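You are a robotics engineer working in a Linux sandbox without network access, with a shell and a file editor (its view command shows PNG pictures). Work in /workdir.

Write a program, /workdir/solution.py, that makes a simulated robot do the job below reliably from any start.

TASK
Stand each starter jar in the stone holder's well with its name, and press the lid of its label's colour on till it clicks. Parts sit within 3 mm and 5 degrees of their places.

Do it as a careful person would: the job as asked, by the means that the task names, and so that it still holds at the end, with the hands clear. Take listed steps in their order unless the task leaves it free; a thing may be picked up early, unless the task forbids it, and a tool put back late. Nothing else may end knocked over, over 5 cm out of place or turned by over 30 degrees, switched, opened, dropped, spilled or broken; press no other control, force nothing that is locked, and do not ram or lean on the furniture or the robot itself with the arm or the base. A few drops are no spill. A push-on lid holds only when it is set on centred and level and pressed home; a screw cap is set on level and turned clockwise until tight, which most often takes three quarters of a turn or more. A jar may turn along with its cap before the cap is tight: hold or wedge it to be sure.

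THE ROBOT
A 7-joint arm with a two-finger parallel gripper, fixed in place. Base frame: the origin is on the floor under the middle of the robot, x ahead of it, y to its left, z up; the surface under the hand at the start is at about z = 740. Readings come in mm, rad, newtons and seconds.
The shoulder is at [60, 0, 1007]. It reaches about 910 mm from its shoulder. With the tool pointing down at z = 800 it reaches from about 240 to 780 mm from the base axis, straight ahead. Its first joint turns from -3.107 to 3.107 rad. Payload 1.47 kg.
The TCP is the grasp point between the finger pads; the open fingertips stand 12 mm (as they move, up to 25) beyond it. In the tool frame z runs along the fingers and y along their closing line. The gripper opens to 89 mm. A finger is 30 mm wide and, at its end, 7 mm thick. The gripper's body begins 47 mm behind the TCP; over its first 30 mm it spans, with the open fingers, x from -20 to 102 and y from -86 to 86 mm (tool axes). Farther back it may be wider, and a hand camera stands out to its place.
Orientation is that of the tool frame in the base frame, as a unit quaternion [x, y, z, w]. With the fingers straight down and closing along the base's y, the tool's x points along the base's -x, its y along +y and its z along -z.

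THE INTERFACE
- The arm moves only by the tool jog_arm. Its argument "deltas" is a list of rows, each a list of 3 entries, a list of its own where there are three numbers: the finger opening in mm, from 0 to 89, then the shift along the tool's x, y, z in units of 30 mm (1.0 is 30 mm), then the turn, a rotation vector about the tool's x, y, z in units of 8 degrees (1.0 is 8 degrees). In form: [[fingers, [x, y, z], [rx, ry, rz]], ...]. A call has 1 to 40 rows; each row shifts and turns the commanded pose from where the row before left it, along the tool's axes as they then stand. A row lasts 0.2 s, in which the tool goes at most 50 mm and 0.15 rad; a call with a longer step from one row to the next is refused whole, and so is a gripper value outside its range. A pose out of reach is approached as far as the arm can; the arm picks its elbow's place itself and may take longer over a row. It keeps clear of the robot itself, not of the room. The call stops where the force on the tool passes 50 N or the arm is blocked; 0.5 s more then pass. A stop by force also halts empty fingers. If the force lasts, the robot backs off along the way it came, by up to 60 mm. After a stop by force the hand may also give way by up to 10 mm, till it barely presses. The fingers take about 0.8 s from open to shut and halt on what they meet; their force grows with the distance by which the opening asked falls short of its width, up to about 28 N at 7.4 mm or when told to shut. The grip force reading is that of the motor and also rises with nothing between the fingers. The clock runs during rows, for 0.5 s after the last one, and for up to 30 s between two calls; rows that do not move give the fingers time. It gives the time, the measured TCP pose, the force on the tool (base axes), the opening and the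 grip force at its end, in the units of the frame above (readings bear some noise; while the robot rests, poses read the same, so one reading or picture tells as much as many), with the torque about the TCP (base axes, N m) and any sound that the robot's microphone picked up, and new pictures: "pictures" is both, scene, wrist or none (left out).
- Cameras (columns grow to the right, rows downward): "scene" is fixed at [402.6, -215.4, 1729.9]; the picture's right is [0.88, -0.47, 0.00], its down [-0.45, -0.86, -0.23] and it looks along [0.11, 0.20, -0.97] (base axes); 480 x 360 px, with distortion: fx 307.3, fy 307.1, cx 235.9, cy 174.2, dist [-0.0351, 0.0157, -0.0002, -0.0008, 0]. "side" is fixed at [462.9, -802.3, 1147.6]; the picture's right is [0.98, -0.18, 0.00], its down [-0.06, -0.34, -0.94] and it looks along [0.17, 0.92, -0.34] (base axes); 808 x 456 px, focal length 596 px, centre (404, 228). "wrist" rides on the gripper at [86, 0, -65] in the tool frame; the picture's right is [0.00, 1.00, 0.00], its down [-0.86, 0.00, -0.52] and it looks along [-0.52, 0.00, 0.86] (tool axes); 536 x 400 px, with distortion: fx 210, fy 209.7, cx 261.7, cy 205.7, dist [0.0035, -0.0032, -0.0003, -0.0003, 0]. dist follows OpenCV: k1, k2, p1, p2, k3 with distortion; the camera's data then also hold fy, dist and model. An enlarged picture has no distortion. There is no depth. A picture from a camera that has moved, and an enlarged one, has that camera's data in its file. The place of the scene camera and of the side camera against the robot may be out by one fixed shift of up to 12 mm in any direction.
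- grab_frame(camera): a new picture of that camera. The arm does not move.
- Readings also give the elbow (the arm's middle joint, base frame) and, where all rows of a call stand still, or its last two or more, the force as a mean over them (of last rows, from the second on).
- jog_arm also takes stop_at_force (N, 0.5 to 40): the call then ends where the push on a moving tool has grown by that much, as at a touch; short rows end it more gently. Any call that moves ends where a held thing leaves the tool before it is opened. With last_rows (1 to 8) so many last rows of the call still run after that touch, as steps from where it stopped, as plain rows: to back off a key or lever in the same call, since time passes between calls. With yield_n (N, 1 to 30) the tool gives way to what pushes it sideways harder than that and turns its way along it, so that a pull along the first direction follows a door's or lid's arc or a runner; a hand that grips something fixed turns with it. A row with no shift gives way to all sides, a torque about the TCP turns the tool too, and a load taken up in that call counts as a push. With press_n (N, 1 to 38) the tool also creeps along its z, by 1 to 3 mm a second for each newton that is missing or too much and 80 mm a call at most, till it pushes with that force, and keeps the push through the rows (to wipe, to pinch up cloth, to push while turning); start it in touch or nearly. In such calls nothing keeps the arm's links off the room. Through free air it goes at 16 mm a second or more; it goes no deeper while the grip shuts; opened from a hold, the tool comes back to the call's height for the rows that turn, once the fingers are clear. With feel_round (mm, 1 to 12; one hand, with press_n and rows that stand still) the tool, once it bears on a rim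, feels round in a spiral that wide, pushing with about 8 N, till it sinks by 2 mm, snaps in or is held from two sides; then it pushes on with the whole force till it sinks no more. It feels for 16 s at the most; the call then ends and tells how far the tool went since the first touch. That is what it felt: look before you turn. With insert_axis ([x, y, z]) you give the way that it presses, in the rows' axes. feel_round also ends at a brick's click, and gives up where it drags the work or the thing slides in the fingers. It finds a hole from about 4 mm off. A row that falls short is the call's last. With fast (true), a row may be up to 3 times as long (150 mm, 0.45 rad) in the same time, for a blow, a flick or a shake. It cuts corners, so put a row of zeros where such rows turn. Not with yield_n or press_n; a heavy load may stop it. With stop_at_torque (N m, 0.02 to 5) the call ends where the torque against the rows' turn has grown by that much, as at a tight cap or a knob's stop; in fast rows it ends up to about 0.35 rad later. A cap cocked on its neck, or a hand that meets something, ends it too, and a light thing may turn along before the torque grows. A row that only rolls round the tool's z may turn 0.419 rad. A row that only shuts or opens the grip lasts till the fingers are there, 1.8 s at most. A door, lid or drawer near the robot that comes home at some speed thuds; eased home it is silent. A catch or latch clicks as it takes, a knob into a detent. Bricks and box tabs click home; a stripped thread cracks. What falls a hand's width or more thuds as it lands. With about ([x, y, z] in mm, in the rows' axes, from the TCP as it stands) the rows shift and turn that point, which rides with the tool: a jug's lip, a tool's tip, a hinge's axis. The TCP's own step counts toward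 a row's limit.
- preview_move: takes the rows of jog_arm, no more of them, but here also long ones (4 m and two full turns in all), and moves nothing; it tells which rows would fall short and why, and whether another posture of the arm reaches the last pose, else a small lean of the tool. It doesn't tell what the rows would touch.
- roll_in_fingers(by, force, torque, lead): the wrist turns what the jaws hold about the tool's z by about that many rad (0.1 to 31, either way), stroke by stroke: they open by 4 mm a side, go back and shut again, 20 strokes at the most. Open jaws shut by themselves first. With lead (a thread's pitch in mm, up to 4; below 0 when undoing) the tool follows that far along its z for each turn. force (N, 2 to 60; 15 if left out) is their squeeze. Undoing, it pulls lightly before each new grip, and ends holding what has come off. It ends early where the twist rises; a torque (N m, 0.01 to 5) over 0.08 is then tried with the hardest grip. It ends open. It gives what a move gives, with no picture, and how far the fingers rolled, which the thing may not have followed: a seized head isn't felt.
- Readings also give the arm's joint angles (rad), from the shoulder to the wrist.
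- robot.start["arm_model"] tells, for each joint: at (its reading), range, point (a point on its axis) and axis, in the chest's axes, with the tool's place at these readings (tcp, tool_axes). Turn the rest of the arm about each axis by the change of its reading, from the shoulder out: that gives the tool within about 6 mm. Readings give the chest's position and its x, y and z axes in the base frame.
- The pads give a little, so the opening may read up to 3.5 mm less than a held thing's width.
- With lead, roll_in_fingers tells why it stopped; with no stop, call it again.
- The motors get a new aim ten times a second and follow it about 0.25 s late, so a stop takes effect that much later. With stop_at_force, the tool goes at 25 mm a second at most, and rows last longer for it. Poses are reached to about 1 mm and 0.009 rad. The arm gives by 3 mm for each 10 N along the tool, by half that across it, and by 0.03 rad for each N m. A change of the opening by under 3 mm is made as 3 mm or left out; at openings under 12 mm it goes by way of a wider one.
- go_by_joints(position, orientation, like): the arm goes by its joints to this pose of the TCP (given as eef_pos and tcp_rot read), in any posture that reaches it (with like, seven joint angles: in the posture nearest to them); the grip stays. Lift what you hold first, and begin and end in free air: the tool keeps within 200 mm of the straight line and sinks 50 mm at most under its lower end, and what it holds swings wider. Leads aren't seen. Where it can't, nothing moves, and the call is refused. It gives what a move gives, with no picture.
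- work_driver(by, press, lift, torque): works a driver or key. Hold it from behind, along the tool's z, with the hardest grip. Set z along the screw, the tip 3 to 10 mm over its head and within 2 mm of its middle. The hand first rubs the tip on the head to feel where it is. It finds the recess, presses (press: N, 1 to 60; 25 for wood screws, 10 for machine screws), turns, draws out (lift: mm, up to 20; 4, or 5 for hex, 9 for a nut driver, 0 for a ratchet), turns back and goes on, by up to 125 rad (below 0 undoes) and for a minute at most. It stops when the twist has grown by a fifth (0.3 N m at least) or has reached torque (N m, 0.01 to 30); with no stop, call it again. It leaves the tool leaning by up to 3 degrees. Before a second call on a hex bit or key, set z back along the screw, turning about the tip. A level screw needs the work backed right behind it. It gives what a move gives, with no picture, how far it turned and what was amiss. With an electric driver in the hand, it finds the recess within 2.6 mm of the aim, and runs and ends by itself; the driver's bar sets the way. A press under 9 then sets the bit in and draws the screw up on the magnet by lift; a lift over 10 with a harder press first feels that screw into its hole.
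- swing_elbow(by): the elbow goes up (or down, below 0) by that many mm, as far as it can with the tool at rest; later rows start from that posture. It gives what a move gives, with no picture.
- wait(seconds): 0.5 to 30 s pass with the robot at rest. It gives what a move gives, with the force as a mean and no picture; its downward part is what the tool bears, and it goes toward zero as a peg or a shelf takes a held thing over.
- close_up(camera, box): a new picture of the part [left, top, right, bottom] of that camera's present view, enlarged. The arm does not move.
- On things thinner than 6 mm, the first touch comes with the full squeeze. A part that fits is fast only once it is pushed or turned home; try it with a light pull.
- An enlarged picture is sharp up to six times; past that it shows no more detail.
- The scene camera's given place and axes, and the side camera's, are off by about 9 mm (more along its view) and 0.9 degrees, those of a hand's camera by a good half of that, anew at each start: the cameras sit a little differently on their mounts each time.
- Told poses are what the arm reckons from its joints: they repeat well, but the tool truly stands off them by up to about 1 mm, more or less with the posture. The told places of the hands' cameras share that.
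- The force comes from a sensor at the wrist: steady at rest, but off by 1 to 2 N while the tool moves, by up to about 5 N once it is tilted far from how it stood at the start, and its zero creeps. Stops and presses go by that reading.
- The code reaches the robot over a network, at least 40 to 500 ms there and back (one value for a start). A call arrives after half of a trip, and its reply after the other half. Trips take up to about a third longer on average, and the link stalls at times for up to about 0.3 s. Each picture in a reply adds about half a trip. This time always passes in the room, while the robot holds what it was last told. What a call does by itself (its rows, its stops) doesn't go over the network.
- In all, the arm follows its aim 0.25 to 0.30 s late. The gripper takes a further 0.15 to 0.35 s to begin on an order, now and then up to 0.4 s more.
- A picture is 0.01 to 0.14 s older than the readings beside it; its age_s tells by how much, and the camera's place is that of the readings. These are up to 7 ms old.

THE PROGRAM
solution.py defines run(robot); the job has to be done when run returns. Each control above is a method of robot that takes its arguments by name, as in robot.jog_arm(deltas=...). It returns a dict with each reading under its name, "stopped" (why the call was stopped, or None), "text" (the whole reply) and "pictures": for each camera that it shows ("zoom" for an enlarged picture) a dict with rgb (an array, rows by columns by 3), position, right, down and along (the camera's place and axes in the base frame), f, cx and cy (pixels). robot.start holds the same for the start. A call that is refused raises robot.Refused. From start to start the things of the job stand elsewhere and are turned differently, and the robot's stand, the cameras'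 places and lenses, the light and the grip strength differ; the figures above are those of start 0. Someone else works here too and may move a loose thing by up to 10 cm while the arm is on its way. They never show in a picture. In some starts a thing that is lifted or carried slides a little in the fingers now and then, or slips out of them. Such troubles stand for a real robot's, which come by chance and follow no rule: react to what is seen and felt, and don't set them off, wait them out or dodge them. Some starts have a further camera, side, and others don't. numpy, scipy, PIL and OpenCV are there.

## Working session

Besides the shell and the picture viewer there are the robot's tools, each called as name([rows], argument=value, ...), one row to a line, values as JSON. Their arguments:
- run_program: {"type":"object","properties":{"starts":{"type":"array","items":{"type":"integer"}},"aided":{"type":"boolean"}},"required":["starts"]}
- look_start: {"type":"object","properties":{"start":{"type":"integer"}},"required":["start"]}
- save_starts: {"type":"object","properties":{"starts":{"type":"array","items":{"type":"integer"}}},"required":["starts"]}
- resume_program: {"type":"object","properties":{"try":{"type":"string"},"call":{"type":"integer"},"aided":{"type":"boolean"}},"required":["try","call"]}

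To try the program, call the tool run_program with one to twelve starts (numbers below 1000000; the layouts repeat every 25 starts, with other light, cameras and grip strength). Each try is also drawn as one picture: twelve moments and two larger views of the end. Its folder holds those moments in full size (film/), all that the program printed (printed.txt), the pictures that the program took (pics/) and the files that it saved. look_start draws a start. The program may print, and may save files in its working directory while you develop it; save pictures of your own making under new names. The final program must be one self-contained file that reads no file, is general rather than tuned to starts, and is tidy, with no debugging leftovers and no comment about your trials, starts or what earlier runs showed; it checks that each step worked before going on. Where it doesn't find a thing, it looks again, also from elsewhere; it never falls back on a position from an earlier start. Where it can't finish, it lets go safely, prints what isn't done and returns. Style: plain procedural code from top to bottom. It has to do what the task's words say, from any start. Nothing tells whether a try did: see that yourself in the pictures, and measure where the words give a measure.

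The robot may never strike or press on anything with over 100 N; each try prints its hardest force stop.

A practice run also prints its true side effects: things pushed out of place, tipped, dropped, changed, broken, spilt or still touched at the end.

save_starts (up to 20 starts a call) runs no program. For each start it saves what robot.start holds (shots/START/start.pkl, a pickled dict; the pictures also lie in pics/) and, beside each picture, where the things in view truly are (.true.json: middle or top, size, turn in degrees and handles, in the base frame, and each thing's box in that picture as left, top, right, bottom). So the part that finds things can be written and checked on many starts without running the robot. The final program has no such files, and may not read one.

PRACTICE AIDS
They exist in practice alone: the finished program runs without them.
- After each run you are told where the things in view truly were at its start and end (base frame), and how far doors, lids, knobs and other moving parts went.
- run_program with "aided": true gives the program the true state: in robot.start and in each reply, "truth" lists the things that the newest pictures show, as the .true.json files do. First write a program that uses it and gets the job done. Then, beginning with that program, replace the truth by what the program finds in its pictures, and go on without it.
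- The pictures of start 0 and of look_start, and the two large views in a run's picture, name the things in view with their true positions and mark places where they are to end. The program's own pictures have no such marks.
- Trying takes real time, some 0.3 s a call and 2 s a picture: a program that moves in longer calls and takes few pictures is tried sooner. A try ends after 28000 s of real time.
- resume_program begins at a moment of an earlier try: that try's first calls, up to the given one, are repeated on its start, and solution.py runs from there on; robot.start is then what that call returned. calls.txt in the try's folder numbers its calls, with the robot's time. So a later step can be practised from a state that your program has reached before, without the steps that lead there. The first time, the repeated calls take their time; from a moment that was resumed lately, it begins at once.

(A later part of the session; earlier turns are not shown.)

```bash
cd /workdir && ls && wc -l src/* && cat src/a_head.py && cat src/c_move.py
```

```text
__pycache__
build.sh
cal0.pkl
cal6.pkl
chk.py
col1.py
ctx.sh
dev_survey.py
e1.py
e2.py
e3.py
e4.py
e5.py
e6.py
ed.py
explib.py
geo1.py
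geo2.py
grip.py
lib.py
mont.py
ov.py
p1.py
p2.py
p3.py
p4.py
p5.py
p6.py
pics
qs.py
rp.py
runs
shape.pkl
shots
showlog.py
solution.py
src
src_v1
st.py
st2.py
st3.py
st4.py
start0
t_cal.py
t_col.py
t_cp.py
t_edge.py
t_jar.py
t_reach.py
t_shape.py
t_shape2.py
t_survey.py
tab.py
util.py
x_flip.py
  115 src/a_head.py
  518 src/b_see.py
  242 src/c_move.py
  550 src/d_task.py
   85 src/z_dev.py
 1510 total
"""Stand each starter jar in its well of the stone holder and press its lid on.

Everything is found with the wrist camera, whose mount is calibrated on the holder's labels.
Lengths are in mm and angles in rad. A hand pose is (x, y, z, heading, lean): heading is the
direction in which the camera stands out, lean tips the fingers toward that side.
"""
import functools
import itertools
from types import SimpleNamespace

import cv2
import numpy as np
from scipy.ndimage import map_coordinates
from scipy.optimize import least_squares
from scipy.spatial.transform import Rotation

UP = np.array([0.0, 0.0, 1.0])
CORNERS = np.array(list(itertools.product((-1, 1), repeat=3)))
COLOURS = ("red", "yellow", "green", "blue")
GRAINS = {"red": "rye", "yellow": "wheat", "green": "spelt", "blue": "barley"}

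# The parts. Heights count from a part's underside.
RADIUS = {"jar": 27.2, "lid": 27.5}
HEIGHT = {"jar": 82.0, "lid": 16.0}
BAND_LOW, BAND_HIGH = 26.8, 44.8
DOUGH_RADIUS, DOUGH_HEIGHT = 24.2, 52.0
LID_SEAT = 70.0
JAR_WEIGHT, LID_WEIGHT = 1.7, 0.15
HOLDER_SIZE = np.array([340.0, 110.0, 32.0])
WELL_PITCH, WELL_OFFSET, WELL_RADIUS, WELL_DEPTH = 82.0, 12.0, 27.8, 20.0
LABEL_OFFSET, LABEL_HALF, LABEL_RISE = -37.0, np.array([31.9, 11.9]), 0.9
LEAFLET_WIDTH, LEAFLET_DEPTH, LEAFLET_HEIGHT, LEAFLET_LEAN = 420.0, 195.0, 265.0, np.radians(30)

# The robot.
SHOULDER = np.array([60.0, 0.0, 1007.0])
TABLE_REACH = 1020.0
UPPER_ARM, FOREARM, FOREARM_SKEW = 297.7, 351.2, np.radians(12.75)
WRIST_BACK, WRIST_ASIDE = 247.0, 76.0
CAMERA_PLACE = np.array([86.3, 0.0, -64.1])
CAMERA_AXES = np.array([[0.0, -0.8558, -0.5173], [1.0, 0.0, 0.0], [0.0, -0.5173, 0.8558]])
WIDE_OPEN, RELEASE_OPENING, FINGER_HALF = 89.0, 64.0, 15.0
LEAST_LEAN, MOST_LEAN = np.radians(-35), np.radians(60)
JAR_GRASP_HEIGHT = 60.0
CARRY_HEIGHT = {"jar": 46.0, "lid": 18.0}
GOOD_LIKENESS = {"jar": 0.35, "lid": 0.5}
SURE_SHARE = {"jar": 0.58, "lid": 0.7}

# Where a part is aimed, try by try, along the hand's heading and across it; held parts look 0.5 mm too far back.
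SEATING_OFFSETS = ((-0.5, 0), (-0.5, 0), (-1.1, 0), (0.1, 0), (-0.5, 0.7), (-0.5, -0.7), (-1.8, 0), (0.8, 0))

# Where the hand looks from, as azimuth, radius, height over the table and lean, in degrees and mm.
REST_STATION = (0, 420, 340, 10)
SURVEY_STATIONS = (
    ((-30, 480, 320, 40), (0, 480, 320, 40), (30, 480, 320, 40), (25, 400, 290, 10), (-25, 400, 290, 10)),
    ((-32, 660, 300, 40), (-10, 660, 300, 40), (10, 660, 300, 40), (28, 640, 300, 40), (0, 420, 280, 10)),
    ((-40, 500, 300, 30), (-15, 580, 310, 47), (15, 580, 310, 47), (34, 460, 300, 25), (-12, 400, 290, 20)))


class Setback(Exception):
    """A step did not work out; the job goes on from a fresh look."""


def unit(vectors):
    return vectors / np.maximum(np.linalg.norm(vectors, axis=-1, keepdims=True), 1e-9)


def level(angle):
    return np.array([np.cos(angle), np.sin(angle), 0.0])


def turned(angle):
    return np.column_stack([level(angle), level(angle + np.pi / 2), UP])


def wrapped(angle):
    return (angle + np.pi) % (2 * np.pi) - np.pi


def bearing(point):
    return np.arctan2(point[1] - SHOULDER[1], point[0] - SHOULDER[0])


def tool_axes(pose):
    out, lean = level(pose[3]), pose[4]
    x, z = out * np.cos(lean) + UP * np.sin(lean), out * np.sin(lean) - UP * np.cos(lean)
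    return np.column_stack([x, np.cross(z, x), z])


def pose_of(position, axes):
    heading = np.arctan2(axes[0, 1], -axes[1, 1])
    heading = bearing(position) + wrapped(heading - bearing(position))
    return np.array([*position, heading, np.arctan2(axes[2, 0], -axes[2, 2])])


def shifted(pose, shift):
    return pose + np.r_[shift, 0.0, 0.0]


def middle_of(thing):
    return thing.base + thing.axis * HEIGHT[thing.kind] / 2


def half_extent(kind, axes):
    """How far a jar or lid with these axes reaches from its middle along x, y and z."""
    return np.abs(axes) * HEIGHT[kind] / 2 + RADIUS[kind] * np.sqrt(np.maximum(1 - axes ** 2, 0))


def box_round(thing, margin):
    return middle_of(thing) + CORNERS * (half_extent(thing.kind, thing.axis) + margin)


def title(thing):
    return f"{GRAINS[thing.colour]} jar" if thing.kind == "jar" else f"{thing.colour} lid"


# ---------------------------------------------------------------- room for the hand

def tip_length(opening):
    """How far the fingertips stand beyond the TCP; they swing forward as they close."""
    return np.sqrt(55.0 ** 2 - (opening / 2 - 9.0) ** 2) - 29.9


def box_points(xs, ys, zs):
    lines = [np.linspace(low, high, 2 + int(abs(high - low) // 16)) for low, high in (xs, ys, zs)]
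    return np.stack(np.meshgrid(*lines), -1).reshape(-1, 3)


@functools.cache
def hand_points(opening):
    """Points that fill the hand, in the tool frame: fingers, knuckles, body, camera, wrist."""
    tip, half = tip_length(opening), opening / 2
    finger = np.vstack([box_points((-15, 15), (half, half + 7), (tip - 12, tip)),
                        box_points((-15, 15), (half, half + 14), (tip - 35, tip - 14)),
                        box_points((-14, 14), (half, half + 20), (tip - 50, tip - 38)),
                        box_points((-8, 8), (half + 15, half + 46), (tip - 95, tip - 68))])
    return np.vstack([finger, finger * [1, -1, 1], box_points((-22, 28), (-53, 53), (-80, -47)),
                      box_points((-38, 38), (-50, 50), (-200, -95)), box_points((-60, -35), (-20, 20), (-125, -75)),
                      box_points((72, 108), (-16, 16), (-100, -52)), box_points((-48, 48), (-48, 48), (-300, -215))])


def beyond(*excesses):
    """The distance from a solid, given how far points lie outside of each of its bounds."""
    excesses = np.array(excesses)
    return np.linalg.norm(np.maximum(excesses, 0), axis=0) + np.minimum(excesses.max(0), 0)


def clearance(job, points, apart_from=()):
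    """The least distance of these points from the holder, the leaflet and the jars and lids."""
    local = (points - job.holder[:3]) @ turned(job.holder[3])
    gaps = [beyond(np.abs(local[:, 0]) - HOLDER_SIZE[0] / 2, np.abs(local[:, 1]) - HOLDER_SIZE[1] / 2, local[:, 2])]
    if job.leaflet is not None:
        back, across, up = ((points - np.r_[job.leaflet[:2], job.table]) @ turned(job.leaflet[2])).T
        face = np.maximum(up * np.sin(LEAFLET_LEAN) - back * np.cos(LEAFLET_LEAN), up - LEAFLET_HEIGHT)
        gaps.append(beyond(face, np.abs(across) - LEAFLET_WIDTH / 2, back - LEAFLET_DEPTH) - 5)
    for thing in job.things.values():
        if thing.base is not None and thing is not job.held and not any(thing is other for other in apart_from):
            offsets = points - middle_of(thing)
            along = offsets @ thing.axis
            aside = np.linalg.norm(offsets - along[:, None] * thing.axis, axis=1)
            gaps.append(beyond(aside - RADIUS[thing.kind], np.abs(along) - HEIGHT[thing.kind] / 2))
    return min(gap.min() for gap in gaps)


def room(job, pose, local, apart_from=()):
    """The clearance of the tool's points at a pose; all but the fingers keep off the table too."""
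    points = pose[:3] + local @ tool_axes(pose).T
    return min(clearance(job, points, apart_from), points[local[:, 2] < -45, 2].min() - job.table)


def reach_left(pose):
    """How far the arm is from being stretched, folded up, at the end of its roll or bent back at the wrist."""
    axis = tool_axes(pose)[:, 2]
    to_hand = pose[:3] - WRIST_BACK * axis - SHOULDER
    to_wrist = to_hand - WRIST_ASIDE * unit(to_hand - (to_hand @ axis) * axis)
    span, out = np.linalg.norm(to_wrist), unit(to_wrist * [1, 1, 0])
    fold = np.arccos(np.clip((FOREARM ** 2 + span ** 2 - UPPER_ARM ** 2) / (2 * FOREARM * span), -1, 1))
    slope = np.arcsin(to_wrist[2] / span) - fold - FOREARM_SKEW
    bend = axis @ (out * np.sin(slope) - UP * np.cos(slope)) + 0.3 * abs(axis @ np.cross(UP, out))
    roll = np.radians(140) - abs(pose[3] - bearing(pose))
    return min(UPPER_ARM + FOREARM - span, span - 230, np.linalg.norm(to_hand[:2]) - 200, 200 * roll, 100 * bend)


def between(start, end, count):
    return start + np.linspace(0, 1, count + 1)[:, None] * (end - start)


def steps_needed(start, end, shift, turn):
    change = end - start
    return int(np.ceil(max(np.linalg.norm(change[:3]) / shift, np.linalg.norm(change[3:]) / turn, 1e-6)))


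def load_points(job):
    """Points round the underside and the top of the held thing, in the tool frame."""
    side = np.array([0.0, 1.0, 0.0])
    front = unit(np.cross(side, job.held.axis_in_hand))
    ring = np.array([np.cos(a) * front + np.sin(a) * side for a in np.radians(np.arange(0, 360, 30))])
    ring = np.vstack([ring * RADIUS[job.held.kind], np.zeros(3)]) + job.held.base_in_hand
    return np.vstack([ring, ring + job.held.axis_in_hand * HEIGHT[job.held.kind]])


def rising_heights(poses, is_clear):
    """The heights at which the hand gets through these poses without ever going down; None if it can't."""
    heights, height = [], poses[0, 2]
    for pose in poses:
        while height < 1200 and not is_clear(np.r_[pose[:2], height, pose[3:]]):
            height += 10
        heights.append(height)
    return np.array(heights) if height < 1200 else None


def corners_of(poses):
    """The poses at which a way changes its direction."""
    poses = poses[np.r_[True, np.abs(np.diff(poses, axis=0)).max(1) > 1e-6]]
    return poses[1:-1][np.abs(np.diff(unit(np.diff(poses, axis=0)), axis=0)).sum(1) > 1e-6]


def find_route(job, goal):
    """A clear way to the goal: low over the table with a load, higher than any jar without one."""
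    local, floor = hand_points(max(job.reading["opening"], job.grip)), HEIGHT["jar"] + 10
    if job.held is not None:
        local, floor = np.vstack([local, load_points(job)]), CARRY_HEIGHT[job.held.kind]

    def is_clear(pose):
        return pose[2] + (local @ tool_axes(pose)[2]).min() > job.table + floor and room(job, pose, local) > margin

    middle = (job.pose + goal) / 2
    aside = np.cross(unit((goal - job.pose)[:3] * [1, 1, 0]), UP)
    swerves = [size * aside for size in (0, 60, -60, 120, -120)] + [size * level(bearing(middle)) for size in (-130, 90)]
    for margin in (16.0, 8.0):
        routes = []
        for swerve in swerves:
            corner = shifted(middle, swerve)
            legs = [between(a, b, steps_needed(a, b, 15, 0.1)) for a, b in ((job.pose, corner), (corner, goal))]
            poses = np.vstack([legs[0], legs[1][1:]])
            there, back = rising_heights(poses, is_clear), rising_heights(poses[::-1], is_clear)
            if there is None or back is None:
                continue
            heights = np.minimum(there, back[::-1])
            stairs = np.r_[job.pose[2], np.repeat(np.maximum(heights[:-1], heights[1:]), 2), goal[2]]
            route = np.repeat(poses, 2, axis=0)
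            route[:, 2] = np.maximum(stairs, route[:, 2]) if job.held is None else stairs
            if min(reach_left(pose) for pose in route) > min(0, reach_left(job.pose) - 2):
                routes.append(((heights - job.table).sum() + np.linalg.norm(swerve), route))
        if routes:
            return [*corners_of(min(routes, key=lambda option: option[0])[1]), goal]
    raise Setback("there is no clear way for the hand")


# ---------------------------------------------------------------- moving and looking

def follow_hand(job):
    job.held.base = job.pose[:3] + job.axes @ job.held.base_in_hand
    job.held.axis = job.axes @ job.held.axis_in_hand


def take_reading(job, reading):
    job.reading, job.axes = reading, Rotation.from_quat(reading["tcp_rot"]).as_matrix()
    job.pose = pose_of(np.array(reading["eef_pos"], float), job.axes)
    job.clicks += "snap" in str(reading.get("heard"))
    if job.held is not None:
        follow_hand(job)


def rows_through(job, poses):
    """The rows of jog_arm that lead from the present pose through these."""
    position, axes, rows = job.pose[:3], job.axes, []
    for pose in poses:
        turn = np.degrees(Rotation.from_matrix(axes.T @ tool_axes(pose)).as_rotvec())
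        rows.append([job.grip, (axes.T @ (pose[:3] - position) / 30).tolist(), (turn / 8).tolist()])
        position, axes = pose[:3], tool_axes(pose)
    return rows


def jog(job, rows, **options):
    """Runs the rows and returns why they were stopped, if they were."""
    for start in range(0, len(rows), 40):
        take_reading(job, job.robot.jog_arm(deltas=rows[start:start + 40], **options))
        stopped = job.reading["stopped"]
        if job.held is not None and (job.reading["opening"] < 42 or "left the tool" in str(stopped)):
            thing = job.held
            thing.base = None
            let_go(job, RELEASE_OPENING)
            raise Setback(f"the {title(thing)} slipped out of the fingers")
        if stopped:
            return stopped
    return None


def move(job, *goals):
    """Moves through the goals in free air; a load is started and stopped gently."""
    poses, start = [], job.pose
    for goal in goals:
        count = steps_needed(start, goal, *((42, 0.12) if job.held is None else (24, 0.09)))
        shares = np.linspace(0, 1, count + 1)[1:]
        if count > 1:
            shares = np.r_[0.35, np.arange(1, count), count - 0.35, count] / count
        if count > 1 or np.abs((goal - start) * [1, 1, 1, 100, 100]).max() > 0.5 or goal is goals[-1]:
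            poses += list(start + shares[:, None] * (goal - start))
        start = goal
    stopped = jog(job, rows_through(job, poses))
    if stopped:
        raise Setback(f"the hand was stopped on its way ({stopped})")


def travel(job, goal):
    move(job, *find_route(job, goal))
    if np.abs((job.pose - goal) * [1, 1, 1, 100, 100]).max() > 8:
        raise Setback("the arm fell short of its goal")


def take_posture(job, pose):
    """Goes to a pose high over the table by the joints, with the elbow up and the wrist bent down."""
    orientation = Rotation.from_matrix(tool_axes(pose)).as_quat().tolist()
    take_reading(job, job.robot.go_by_joints(position=pose[:3].tolist(), orientation=orientation,
                                             like=[bearing(pose), -0.4, 0, 2.4, 0, 0.5, 0]))


def feel_to(job, force, *goals):
    """Moves slowly through the goals. Returns whether a touch of this force ended the move."""
    legs = [between(a, b, steps_needed(a, b, 4, 0.02))[1:] for a, b in zip((job.pose, *goals), goals)]
    return jog(job, rows_through(job, np.vstack(legs)), stop_at_force=force) is not None


def stand_still(job, count, **options):
    jog(job, [[job.grip, [0, 0, 0], [0, 0, 0]]] * count, **options)


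def set_fingers(job, opening):
    job.grip = float(opening)
    stand_still(job, 2)


def let_go(job, opening):
    job.held = None
    set_fingers(job, opening)
    move(job, shifted(job.pose, 60 * UP))


def borne_weight(job):
    take_reading(job, job.robot.wait(seconds=0.5))
    return -job.reading.get("mean force", job.reading["ft_force"])[2]


def enlarge(job, box):
    reply = job.robot.close_up(camera="wrist", box=[int(edge) for edge in box])
    return make_view(job, reply["pictures"]["zoom"])


def look(job, points):
    """A wrist picture, enlarged round these points."""
    camera = SimpleNamespace(picture=job.lens, told_axes=job.axes @ CAMERA_AXES,
                             told_origin=job.pose[:3] + job.axes @ CAMERA_PLACE)
    set_mount(camera, job.mount)
    size = np.array(job.lens["rgb"].shape[1::-1])
    pixels = project(camera, points)
    low = np.clip(pixels.min(0) - 8, 0, size - 100)
    return enlarge(job, (*low, *np.clip(pixels.max(0) + 8, low + 100, size)))
```

```bash
cd /workdir && cat src/d_task.py
```

```text
# ---------------------------------------------------------------- finding things

def survey_pose(job, azimuth, radius, height, lean):
    place = SHOULDER + radius * level(np.radians(azimuth))
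    return np.array([place[0], place[1], job.table + height, np.radians(azimuth), np.radians(lean)])


def survey_views(job, attempt):
    """Pictures of the whole table; later attempts look from other places and more closely."""
    size, views = np.array(job.lens["rgb"].shape[1::-1]), []
    for station in SURVEY_STATIONS[attempt]:
        if job.holder is None:
            move(job, survey_pose(job, *station))
        else:
            travel(job, survey_pose(job, *station))
        views.append(make_view(job, job.robot.grab_frame(camera="wrist")["pictures"]["wrist"]))
        for corner in itertools.product((0, 0.45), (0, 0.3)) if attempt else ():
            views.append(enlarge(job, (*size * corner, *size * np.add(corner, 0.55))))
    return views


def look_at_holder(job, turn, lean, distance):
    """A picture of the whole holder, from as near the pose asked as the arm gets."""
    pose = np.r_[0, 0, 0, bearing(job.holder) + turn, lean]
    pose[:3] = job.holder[:3] - tool_axes(pose) @ (CAMERA_PLACE + distance * CAMERA_AXES[:, 2])
    easy = SHOULDER + 480 * level(bearing(job.holder))
    while np.linalg.norm(easy - pose[:3]) > 15:
        if reach_left(pose) > 15 and room(job, pose, hand_points(WIDE_OPEN)) > 30:
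            break
        pose = shifted(pose, 15 * unit(easy - pose[:3]))
    travel(job, pose)
    corners = holder_corners(job.holder)
    return look(job, np.vstack([corners, corners + 70 * UP]))


def find_holder(job, views):
    """Measures the holder, and on it the camera's mount, unless it is known and has stayed in place."""
    holder, slots = spot_holder(views, job.table + HOLDER_SIZE[2])
    if holder is None:
        return
    if job.calibrated and np.linalg.norm(label_middles(holder) - label_middles(job.holder), axis=1).max() < 12:
        return
    job.holder, job.slots = holder, slots
    balance_colours(job, views)
    calibrate(job, views)
    job.leaflet = spot_leaflet(job, views)
    views += [look_at_holder(job, *side) for side in ((-1.5, 0.0, 290), (0.0, 0.45, 250), (1.5, 0.0, 290))]
    job.calibrated = calibrate(job, views) > 0.25
    for thing in job.things.values():
        if thing.placed:
            thing.base = seat_of(job, thing)


def find_parts(job, views):
    """Updates the poses of the loose jars and lids that the views show."""
    jars = spot_jars(job, views)
    for thing in job.things.values():
        if thing.placed:
            continue
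        if thing.kind == "lid":
            score, base, axis = spot_lid(job, views, thing.colour)
        else:
            score, base, axis = float(thing.colour in jars), jars.get(thing.colour), UP
        if score < 0.85 and thing.base is None:
            fallen = spot_fallen(job, views, thing)
            if fallen[0] > score + 0.05:
                score, base, axis = fallen
        if score > (0.8 if thing.base is not None else GOOD_LIKENESS[thing.kind]):
            thing.base, thing.axis = base, axis


def survey(job):
    """Looks over the table until the holder, the leaflet and the parts that are missing are found."""
    job.grip = WIDE_OPEN
    first = survey_pose(job, *SURVEY_STATIONS[0][0])
    if job.holder is not None:
        move(job, *find_route(job, first))
    take_posture(job, first)
    for attempt in range(len(SURVEY_STATIONS)):
        views = survey_views(job, attempt)
        find_holder(job, views)
        if job.calibrated:
            leaflet = spot_leaflet(job, views)
            job.leaflet = job.leaflet if leaflet is None else leaflet
            for view in views:
                mark_loose(job, view)
            job.table_views = views
            find_parts(job, views)
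            if job.leaflet is not None and all(t.base is not None or t.given_up for t in job.things.values()):
                break
    if not job.calibrated:
        raise Setback("the holder can't be made out")
    job.in_doubt = False


def is_settled(job, thing):
    """Whether the thing stands flat on ground of a known height."""
    gap = middle_of(thing)[2] - HEIGHT[thing.kind] / 2 - ground(job, thing.kind, thing.base[None])[0]
    on_jar = thing.kind == "lid" and thing.base[2] > job.holder[2] + 20
    return abs(thing.axis[2]) > 0.998 and abs(gap) < 2 and not on_jar


def measure_resting(job, view, thing):
    """Refines the pose of a thing that is not held. Returns how well the view shows it there, or 0."""
    if is_settled(job, thing):
        return measure(view, thing, np.eye(3), (3, 3, 0.4), dough=2)
    if thing.kind == "lid" or thing.axis[2] > 0.85:
        return measure(view, thing, np.eye(3), (4, 4, 4), (0.1, 0.1, 0.1))
    return 0.5 * (jar_likeness(view, view.masks[thing.colour], thing.base, thing.axis) > 0.2)


def locate(job, thing):
    """Finds the thing from the present pose, at or near where it was. Returns whether it did."""
    view = look(job, box_round(thing, 22))
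    mask, settled = view.masks[thing.colour], is_settled(job, thing)
    if measure_resting(job, view, thing) < SURE_SHARE[thing.kind]:
        if settled:
            bases = square_round(job, thing.kind, thing.base, 16, 1)
            score, thing.base, thing.axis = *peak(bases, LIKENESS[thing.kind](view, mask, bases, UP)), UP
        else:
            start = middle_of(thing)[None], thing.axis[None]
            score, thing.base, thing.axis = search_pose(job, [view], [mask], thing, *start, 0.3)
        if score < GOOD_LIKENESS[thing.kind] or not measure_resting(job, view, thing):
            return False
    if thing.kind == "lid":
        tell_sides(view, thing)
    elif settled:
        mark_loose(job, view)
        colour, lead = band_colour([view], thing.base)
        return colour == thing.colour or lead < 0.3
    return True


def measure_held(job):
    """Measures how the held part lies in the fingers, in which it may have slid or tipped.

    Returns the picture, which also shows what is under the part, or None if the part can't be made out.
    """
    thing = job.held
    under = np.r_[thing.base[:2], job.holder[2]] + CORNERS * [75, 75, 0]
    view = look(job, np.vstack([box_round(thing, 12), under]))
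    doubts = view.tool, (3, 2, 3), (0.004, 0.06, 0)
    agreed = measure(view, thing, *doubts)
    if agreed < SURE_SHARE[thing.kind]:
        steps = np.array(list(itertools.product(np.arange(-18, 19, 2.0), np.arange(-14, 27, 2.0),
                                                np.radians(np.arange(-30, 31, 5.0)))))
        turns = Rotation.from_rotvec(steps[:, 2:] * view.tool[:, 1])
        bases = view.tcp + turns.apply(thing.base - view.tcp) + steps[:, :2] @ view.tool[:, ::2].T
        axes = turns.apply(thing.axis)
        scores = LIKENESS[thing.kind](view, view.masks[thing.colour], bases, axes)
        best = np.argmax(scores - 0.004 * np.linalg.norm(steps * [1, 1, 50], axis=1))
        slid = SimpleNamespace(**vars(thing) | {"base": bases[best], "axis": axes[best]})
        if measure(view, slid, *doubts) > agreed:
            thing.base, thing.axis = slid.base, slid.axis
        elif not agreed:
            return None
    thing.base_in_hand, thing.axis_in_hand = (thing.base - view.tcp) @ view.tool, thing.axis @ view.tool
    return view


# ---------------------------------------------------------------- choosing poses

def upright_lean(axis_in_hand):
    """The lean of the hand at which a thing that lies so in the fingers is upright."""
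    return np.arctan2(axis_in_hand[0], -axis_in_hand[2])


def resting_pitch(lean, slack=1e-3):
    """The most upright pitch at which a thing of this upright lean can be set down."""
    return next(pitch for pitch in (0, np.pi / 2, -np.pi / 2, np.pi)
                if LEAST_LEAN - slack <= wrapped(lean - pitch) <= MOST_LEAN + slack)


def grasp_pose(job, kind, base, axis, heading, lean):
    """The hand's pose that has a jar or lid of this pose between the finger pads."""
    pose = np.r_[base + JAR_GRASP_HEIGHT * axis, heading, lean]
    tool, tip = tool_axes(pose), tip_length(2 * RADIUS[kind])
    if kind == "lid":
        face = axis if axis @ tool[:, 2] < 0 else -axis
        slope = upright_lean(face @ tool)
        nip = np.array([-13 * np.clip(slope / np.radians(40), -1, 1), 0.0, tip])
        depth = 2.5 + (FINGER_HALF - abs(nip[0])) * abs(np.sin(slope))
        pose[:3] = base + axis * HEIGHT["lid"] / 2 + face * (depth - HEIGHT["lid"] / 2) - tool @ nip
    pose[2] = max(pose[2], job.table + 2.5 + tip * np.cos(lean) + FINGER_HALF * abs(np.sin(lean)))
    return pose


def worth_of(job, pose, opening, rise, apart_from):
    """How good a pose is, in mm, for its room, its reach and its roll; below 0 it won't do."""
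    reach = min(reach_left(pose), reach_left(shifted(pose, rise * UP)))
    if reach < 4:
        return -np.inf
    gap = room(job, pose, hand_points(opening), apart_from)
    return min(gap, 6 + (gap - 6) / 2, 14) + min(reach, 14) / 4 - 4.5 - abs(pose[3] - bearing(pose))


def headings_for(base, axis):
    if abs(axis[2]) > 0.975:
        return bearing(base) + np.radians(np.arange(-120, 121, 10))
    return [bearing(base) + wrapped(np.arctan2(axis[1], axis[0]) + back - bearing(base)) for back in (0, np.pi)]


def best_seating(job, thing, lean):
    """The worth and the heading of the best pose of this lean for holding the thing at its seat."""
    seat, pair = seat_of(job, thing), (thing, job.things["jar", thing.colour])
    return max((worth_of(job, grasp_pose(job, thing.kind, seat, UP, heading, lean), RELEASE_OPENING, 60, pair), heading)
               for heading in headings_for(seat, UP))


def choose_grasp(job, thing, base, axis):
    """The grasp that gets the thing furthest. Returns its rank, pose and opening, or None.

    Rank 0 goes straight to the seat; 1 to 3 let the thing be set down upright, on its side or upside down.
    """
    seating = {step: best_seating(job, thing, np.radians(5 * step))[0] for step in range(5)}
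    ranks = [[], [], [], []]
    for heading, lean in itertools.product(headings_for(base, axis), np.linspace(LEAST_LEAN, MOST_LEAN, 20)):
        pose = grasp_pose(job, thing.kind, base, axis, heading, lean)
        upright = upright_lean(axis @ tool_axes(pose))
        ease = seating.get(round(np.degrees(upright) / 5), -1)
        if ease > 0:
            ranks[0].append((pose, ease))
        ranks[1 + round(abs(resting_pitch(upright)) / (np.pi / 2))].append((pose, 0))
    for rank, poses in enumerate(ranks):
        options = [(worth + ease - 14 * abs(pose[4]) + opening / 4, pose, opening)
                   for (pose, ease), opening in itertools.product(poses, (78.0, 66.0))
                   if (worth := worth_of(job, pose, opening, 100, [thing])) > 0]
        if options:
            return rank, *max(options, key=lambda option: option[0])[1:]
    return None


def pose_for_held(job, base, heading):
    """The hand's pose that has the held thing upright with its underside at base."""
    pose = np.r_[base, heading, upright_lean(job.held.axis_in_hand)]
    return shifted(pose, -tool_axes(pose) @ job.held.base_in_hand)


def resting_pose(job, spot, heading):
    """The hand's pose that has the held thing resting on the spot, as upright as it can be."""
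    lean = upright_lean(job.held.axis_in_hand)
    pose = np.r_[spot, heading, np.clip(wrapped(lean - resting_pitch(lean, 0.14)), LEAST_LEAN, MOST_LEAN)]
    points = load_points(job) @ tool_axes(pose).T
    return shifted(pose, -np.r_[points[:, :2].mean(0), points[:, 2].min()])


def free_spot(job):
    """A bare spot of the table and a heading for setting the held thing down, so that it is easy to take again."""
    thing, options = job.held, []
    wanted = round(abs(resting_pitch(upright_lean(thing.axis_in_hand), 0.14)) / (np.pi / 2))
    ring = np.array([60 * level(angle) for angle in np.radians(np.arange(0, 360, 30))])
    spots = [np.r_[(SHOULDER + radius * level(azimuth))[:2], job.table]
             for radius in range(380, 661, 35) for azimuth in np.radians(np.arange(-50, 36, 4))]
    for spot in sorted(spots, key=lambda place: np.linalg.norm(place - thing.base)):
        bare = sum(sample(view, view.masks["wood"], spot + ring) for view in job.table_views)
        if bare.min() == 0 or clearance(job, spot[None] + 8 * UP) < 80:
            continue
        for heading in bearing(spot) + np.radians([0, 20, -20, 45, -45, 70, -70]):
            pose = resting_pose(job, spot, heading)
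            if worth_of(job, pose, 78.0, 100, [thing]) > 4:
                tool = tool_axes(pose)
                grasp = choose_grasp(job, thing, pose[:3] + tool @ thing.base_in_hand, tool @ thing.axis_in_hand)
                options.append((4 if grasp is None else grasp[0], len(options), spot, heading))
                break
        if options and (options[-1][0] <= wanted or len(options) > 15):
            break
    if not options:
        raise Setback("there is no free spot on the table")
    return min(options)[2:]


# ---------------------------------------------------------------- taking and setting down

def look_pose(job, grasp):
    """A pose straight over the grasp, with the fingers clear of everything."""
    pose = shifted(grasp, 80 * UP)
    while room(job, pose, hand_points(job.grip)) < 17 and pose[2] < grasp[2] + 160:
        pose = shifted(pose, 10 * UP)
    return pose


def look_over(job, thing):
    """Moves over the thing and measures it there. Returns the rank and the pose of the grasp for it."""
    for _ in range(4):
        grasp = choose_grasp(job, thing, thing.base, thing.axis)
        if grasp is None:
            raise Setback(f"there is no room to take the {title(thing)}")
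        rank, pose, job.grip = grasp
        middle, axis = middle_of(thing), thing.axis
        travel(job, look_pose(job, pose))
        if not locate(job, thing):
            thing.base = None
            raise Setback(f"the {title(thing)} is not where it was")
        if np.linalg.norm(middle_of(thing) - middle) < 7 and thing.axis @ axis > 0.99:
            return rank, grasp_pose(job, thing.kind, thing.base, thing.axis, *pose[3:])
    raise Setback(f"the pictures of the {title(thing)} do not agree")


def pick_up(job, thing, grasp):
    """Lowers the open fingers round the thing and, if it is still there, takes it and lifts it a little."""
    middle, opening = middle_of(thing), job.grip
    move(job, np.r_[grasp[:2], job.pose[2], grasp[3:]])
    if feel_to(job, 5, grasp):
        move(job, shifted(job.pose, UP))
    view = look(job, box_round(thing, 10))
    in_place = measure_resting(job, view, thing) and np.linalg.norm(middle_of(thing) - middle) < 5
    if job.pose[2] > grasp[2] + 5 or not in_place:
        let_go(job, opening)
        raise Setback(f"the fingers did not get round the {title(thing)}")
    set_fingers(job, 0)
    if abs(job.reading["opening"] - 2 * RADIUS[thing.kind]) > 4:
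        let_go(job, opening)
        raise Setback(f"the fingers did not close on the {title(thing)}")
    job.held = thing
    thing.base_in_hand = (thing.base - view.tcp) @ view.tool * [1, 0, 1]
    thing.axis_in_hand = unit(thing.axis @ view.tool * [1, 0, 1])
    move(job, shifted(job.pose, 10 * UP))


def set_down(job):
    """Puts the held thing on a free spot of the table."""
    thing = job.held
    spot, heading = free_spot(job)
    travel(job, resting_pose(job, spot + (CARRY_HEIGHT[thing.kind] + 2) * UP, heading))
    if thing.kind == "lid" or thing.axis @ job.axes[:, 2] < -0.4:
        measure_held(job)
    move(job, resting_pose(job, spot + 15 * UP, heading))
    if not feel_to(job, 3, shifted(job.pose, -35 * UP)):
        raise Setback(f"the {title(thing)} did not meet the table")
    axis = UP * np.sign(thing.axis[2]) if abs(thing.axis[2]) > 0.7 else unit(thing.axis * [1, 1, 0])
    middle = np.r_[middle_of(thing)[:2], job.table + half_extent(thing.kind, axis)[2]]
    thing.base, thing.axis = middle - axis * HEIGHT[thing.kind] / 2, axis
    let_go(job, 78)


# ---------------------------------------------------------------- seating jars and lids

def look_at_held(job):
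    view = measure_held(job)
    if view is None:
        raise Setback(f"the {title(job.held)} can't be made out in the fingers")
    return view


def line_up(job, target):
    """Brings the held thing upright with its underside at the target. Returns the miss that is left."""
    thing = job.held
    for step in range(6):
        error = target - thing.base
        pitch = np.arcsin(thing.axis @ level(job.pose[3]))
        if step == 5 or np.linalg.norm(error[:2]) < 0.6 and abs(error[2]) < 2 and abs(pitch) < np.radians(1.2):
            return error * [1, 1, 0]
        move(job, shifted(job.pose, error) if abs(pitch) < np.radians(0.8) else pose_for_held(job, target, job.pose[3]))
        look_at_held(job)


def carry_over(job, rim):
    """Carries the held thing to a little over the middle of the rim that it is to enter."""
    lean = upright_lean(job.held.axis_in_hand)
    worth, heading = best_seating(job, job.held, lean)
    if worth < -1 or not -0.2 < lean < 0.45:
        raise Setback(f"the {title(job.held)} can't reach its seat as it is held")
    travel(job, pose_for_held(job, rim + 18 * UP, heading))


def measure_rim(job, view):
    """The middle of the rim, of a well or of a jar, that the held thing is to enter."""
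    holder, jar = measure_holder(job, view), job.things["jar", job.held.colour]
    if holder is not None:
        well = on_holder(holder, [slot_x(job.slots.index(jar.colour)), WELL_OFFSET, 0])
        if jar is job.held:
            return well
        jar.base = well - WELL_DEPTH * UP
    if jar is not job.held and (measure(view, jar, np.eye(3), (1, 1, 0.4), dough=0.5) or holder is not None):
        return jar.base + HEIGHT["jar"] * UP
    job.calibrated = False
    raise Setback("the holder is not where it was")


def lower_into(job, rim, depth):
    """Lowers the held thing through the rim until it rests on its seat, this far below.

    If it meets the rim, it is lifted, measured again and tried a little to one side or the other.
    """
    thing = job.held
    for offset in SEATING_OFFSETS:
        carry_over(job, rim)
        rim = measure_rim(job, look_at_held(job))
        miss = line_up(job, rim + 4 * UP + turned(job.pose[3]) @ np.r_[offset, 0])
        over = shifted(job.pose, miss - UP)
        if feel_to(job, 4, over, shifted(over, -(depth + 12) * UP)) and thing.base[2] < rim[2] - depth + 6:
            return
    raise Setback(f"the {title(thing)} does not go onto its seat")


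def press_down(job, force):
    """Presses straight down: the aim lies a little toward the robot, since the arm gives outward."""
    aim = unit(-UP - 0.25 * level(bearing(job.pose)))
    stand_still(job, 8, press_n=force, insert_axis=(job.axes.T @ aim).tolist())


def press_on_top(job, lid):
    """Presses on the middle of the lid with the shut fingers."""
    corner = job.axes @ [-FINGER_HALF * np.clip(job.pose[4] / 0.05, -1, 1), 0, tip_length(0)]
    set_fingers(job, 0)
    move(job, np.r_[lid.base + (HEIGHT["lid"] + 14) * UP - corner, job.pose[3:]])
    if feel_to(job, 4, shifted(job.pose, -20 * UP)):
        press_down(job, 36)
    move(job, shifted(job.pose, 40 * UP))
    set_fingers(job, RELEASE_OPENING)


def is_seated(job, thing):
    return np.linalg.norm(thing.base - seat_of(job, thing)) < 3.5 and thing.axis[2] > np.cos(np.radians(5))


def release_on_seat(job):
    thing = job.held
    thing.base, thing.axis = np.r_[thing.base[:2], seat_of(job, thing)[2]], UP
    let_go(job, RELEASE_OPENING)


def confirm_seated(job, thing):
    if not (locate(job, thing) and is_seated(job, thing)):
        thing.base = None
        raise Setback(f"the {title(thing)} has not stayed on its seat")
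    thing.placed = True


def seat_jar(job, jar):
    lower_into(job, well_top(job, jar.colour), WELL_DEPTH)
    release_on_seat(job)
    confirm_seated(job, jar)


def seat_lid(job, lid):
    clicks = job.clicks
    lower_into(job, job.things["jar", lid.colour].base + HEIGHT["jar"] * UP, HEIGHT["jar"] - LID_SEAT)
    press_down(job, 25)
    release_on_seat(job)
    if job.clicks == clicks:
        press_on_top(job, lid)
    if job.clicks == clicks:
        raise Setback(f"the {title(lid)} did not click")
    confirm_seated(job, lid)


# ---------------------------------------------------------------- the job

def try_lid(job, lid, grasp):
    """Tries a lid that is found on its jar with a light pull; it is fast if the jar comes along."""
    tare = borne_weight(job)
    pick_up(job, lid, grasp)
    if borne_weight(job) - tare < JAR_WEIGHT / 2 + LID_WEIGHT:
        seat_lid(job, lid)
    else:
        feel_to(job, 4, shifted(job.pose, -20 * UP))
        release_on_seat(job)
        confirm_seated(job, lid)


def advance(job, thing):
    """Takes the thing to its seat or, if it lies badly, to where it is easier to take."""
    rank, grasp = look_over(job, thing)
    if not is_seated(job, thing):
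        pick_up(job, thing, grasp)
        if rank > 0:
            set_down(job)
        elif thing.kind == "jar":
            seat_jar(job, thing)
        else:
            seat_lid(job, thing)
    elif thing.kind == "lid":
        try_lid(job, thing, grasp)
    else:
        thing.placed = True


def finish(job, thing):
    """Works on the thing until it is in its place, with a fresh look after each setback."""
    for _ in range(12):
        try:
            if job.held is not None:
                set_down(job)
            if job.in_doubt or thing.base is None:
                survey(job)
            if thing.base is None:
                break
            advance(job, thing)
        except (Setback, job.robot.Refused) as trouble:
            print(f"Looking again: {trouble}.")
            job.in_doubt = True
        if thing.placed:
            return
    thing.given_up = True


def check_work(job):
    """Looks at the holder; what is not seen on its seat counts as loose again."""
    job.grip = WIDE_OPEN
    unseen = {key for key, thing in job.things.items() if thing.placed}
    for side in ((0.0, 0.45, 280), (-1.2, 0.1, 300), (1.2, 0.1, 300)):
        view = look_at_holder(job, *side)
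        for (kind, colour), thing in job.things.items():
            if LIKENESS[kind](view, view.masks[colour], seat_of(job, thing), UP) > GOOD_LIKENESS[kind]:
                unseen -= {(kind, colour), ("jar", colour)}
        if not unseen:
            return
    for key in unseen:
        job.things[key].placed, job.things[key].base = False, None


def withdraw(job):
    """Lowers what is still held onto whatever is under it, and takes the hand away."""
    if job.held is not None:
        feel_to(job, 3, np.r_[job.pose[:2], job.table, job.pose[3:]])
        let_go(job, 78)
    move(job, np.r_[job.pose[:2], max(job.pose[2], job.table + 220), job.pose[3:]], survey_pose(job, *REST_STATION))


def run(robot):
    job = SimpleNamespace(robot=robot, lens=robot.start["pictures"]["wrist"], mount=np.zeros(6), gains=np.ones(3),
                          calibrated=False, in_doubt=True, table=740.0, holder=None, slots=COLOURS, leaflet=None,
                          grip=WIDE_OPEN, held=None, clicks=0)
    job.things = {(kind, colour): SimpleNamespace(kind=kind, colour=colour, base=None, axis=UP, placed=False,
                                                  given_up=False, dough=DOUGH_HEIGHT)
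                  for kind in ("lid", "jar") for colour in COLOURS}
    take_reading(job, robot.start)
    try:
        for _ in range(3):
            for kind, colour in itertools.product(("jar", "lid"), COLOURS):
                thing = job.things[kind, colour]
                if not thing.placed and not thing.given_up and (kind == "jar" or job.things["jar", colour].placed):
                    finish(job, thing)
            if not job.calibrated or job.held is not None:
                break
            done = sum(thing.placed for thing in job.things.values())
            check_work(job)
            if done == sum(thing.placed for thing in job.things.values()):
                break
    except (Setback, robot.Refused) as trouble:
        print(f"Stopping: {trouble}.")
    try:
        withdraw(job)
    except (Setback, robot.Refused) as trouble:
        print(f"The hand could not be taken away: {trouble}.")
    undone = [title(thing) for thing in job.things.values() if not thing.placed]
    print("Not in place: " + ", ".join(undone) + "." if undone else "All jars stand in their wells with their lids on.")
```

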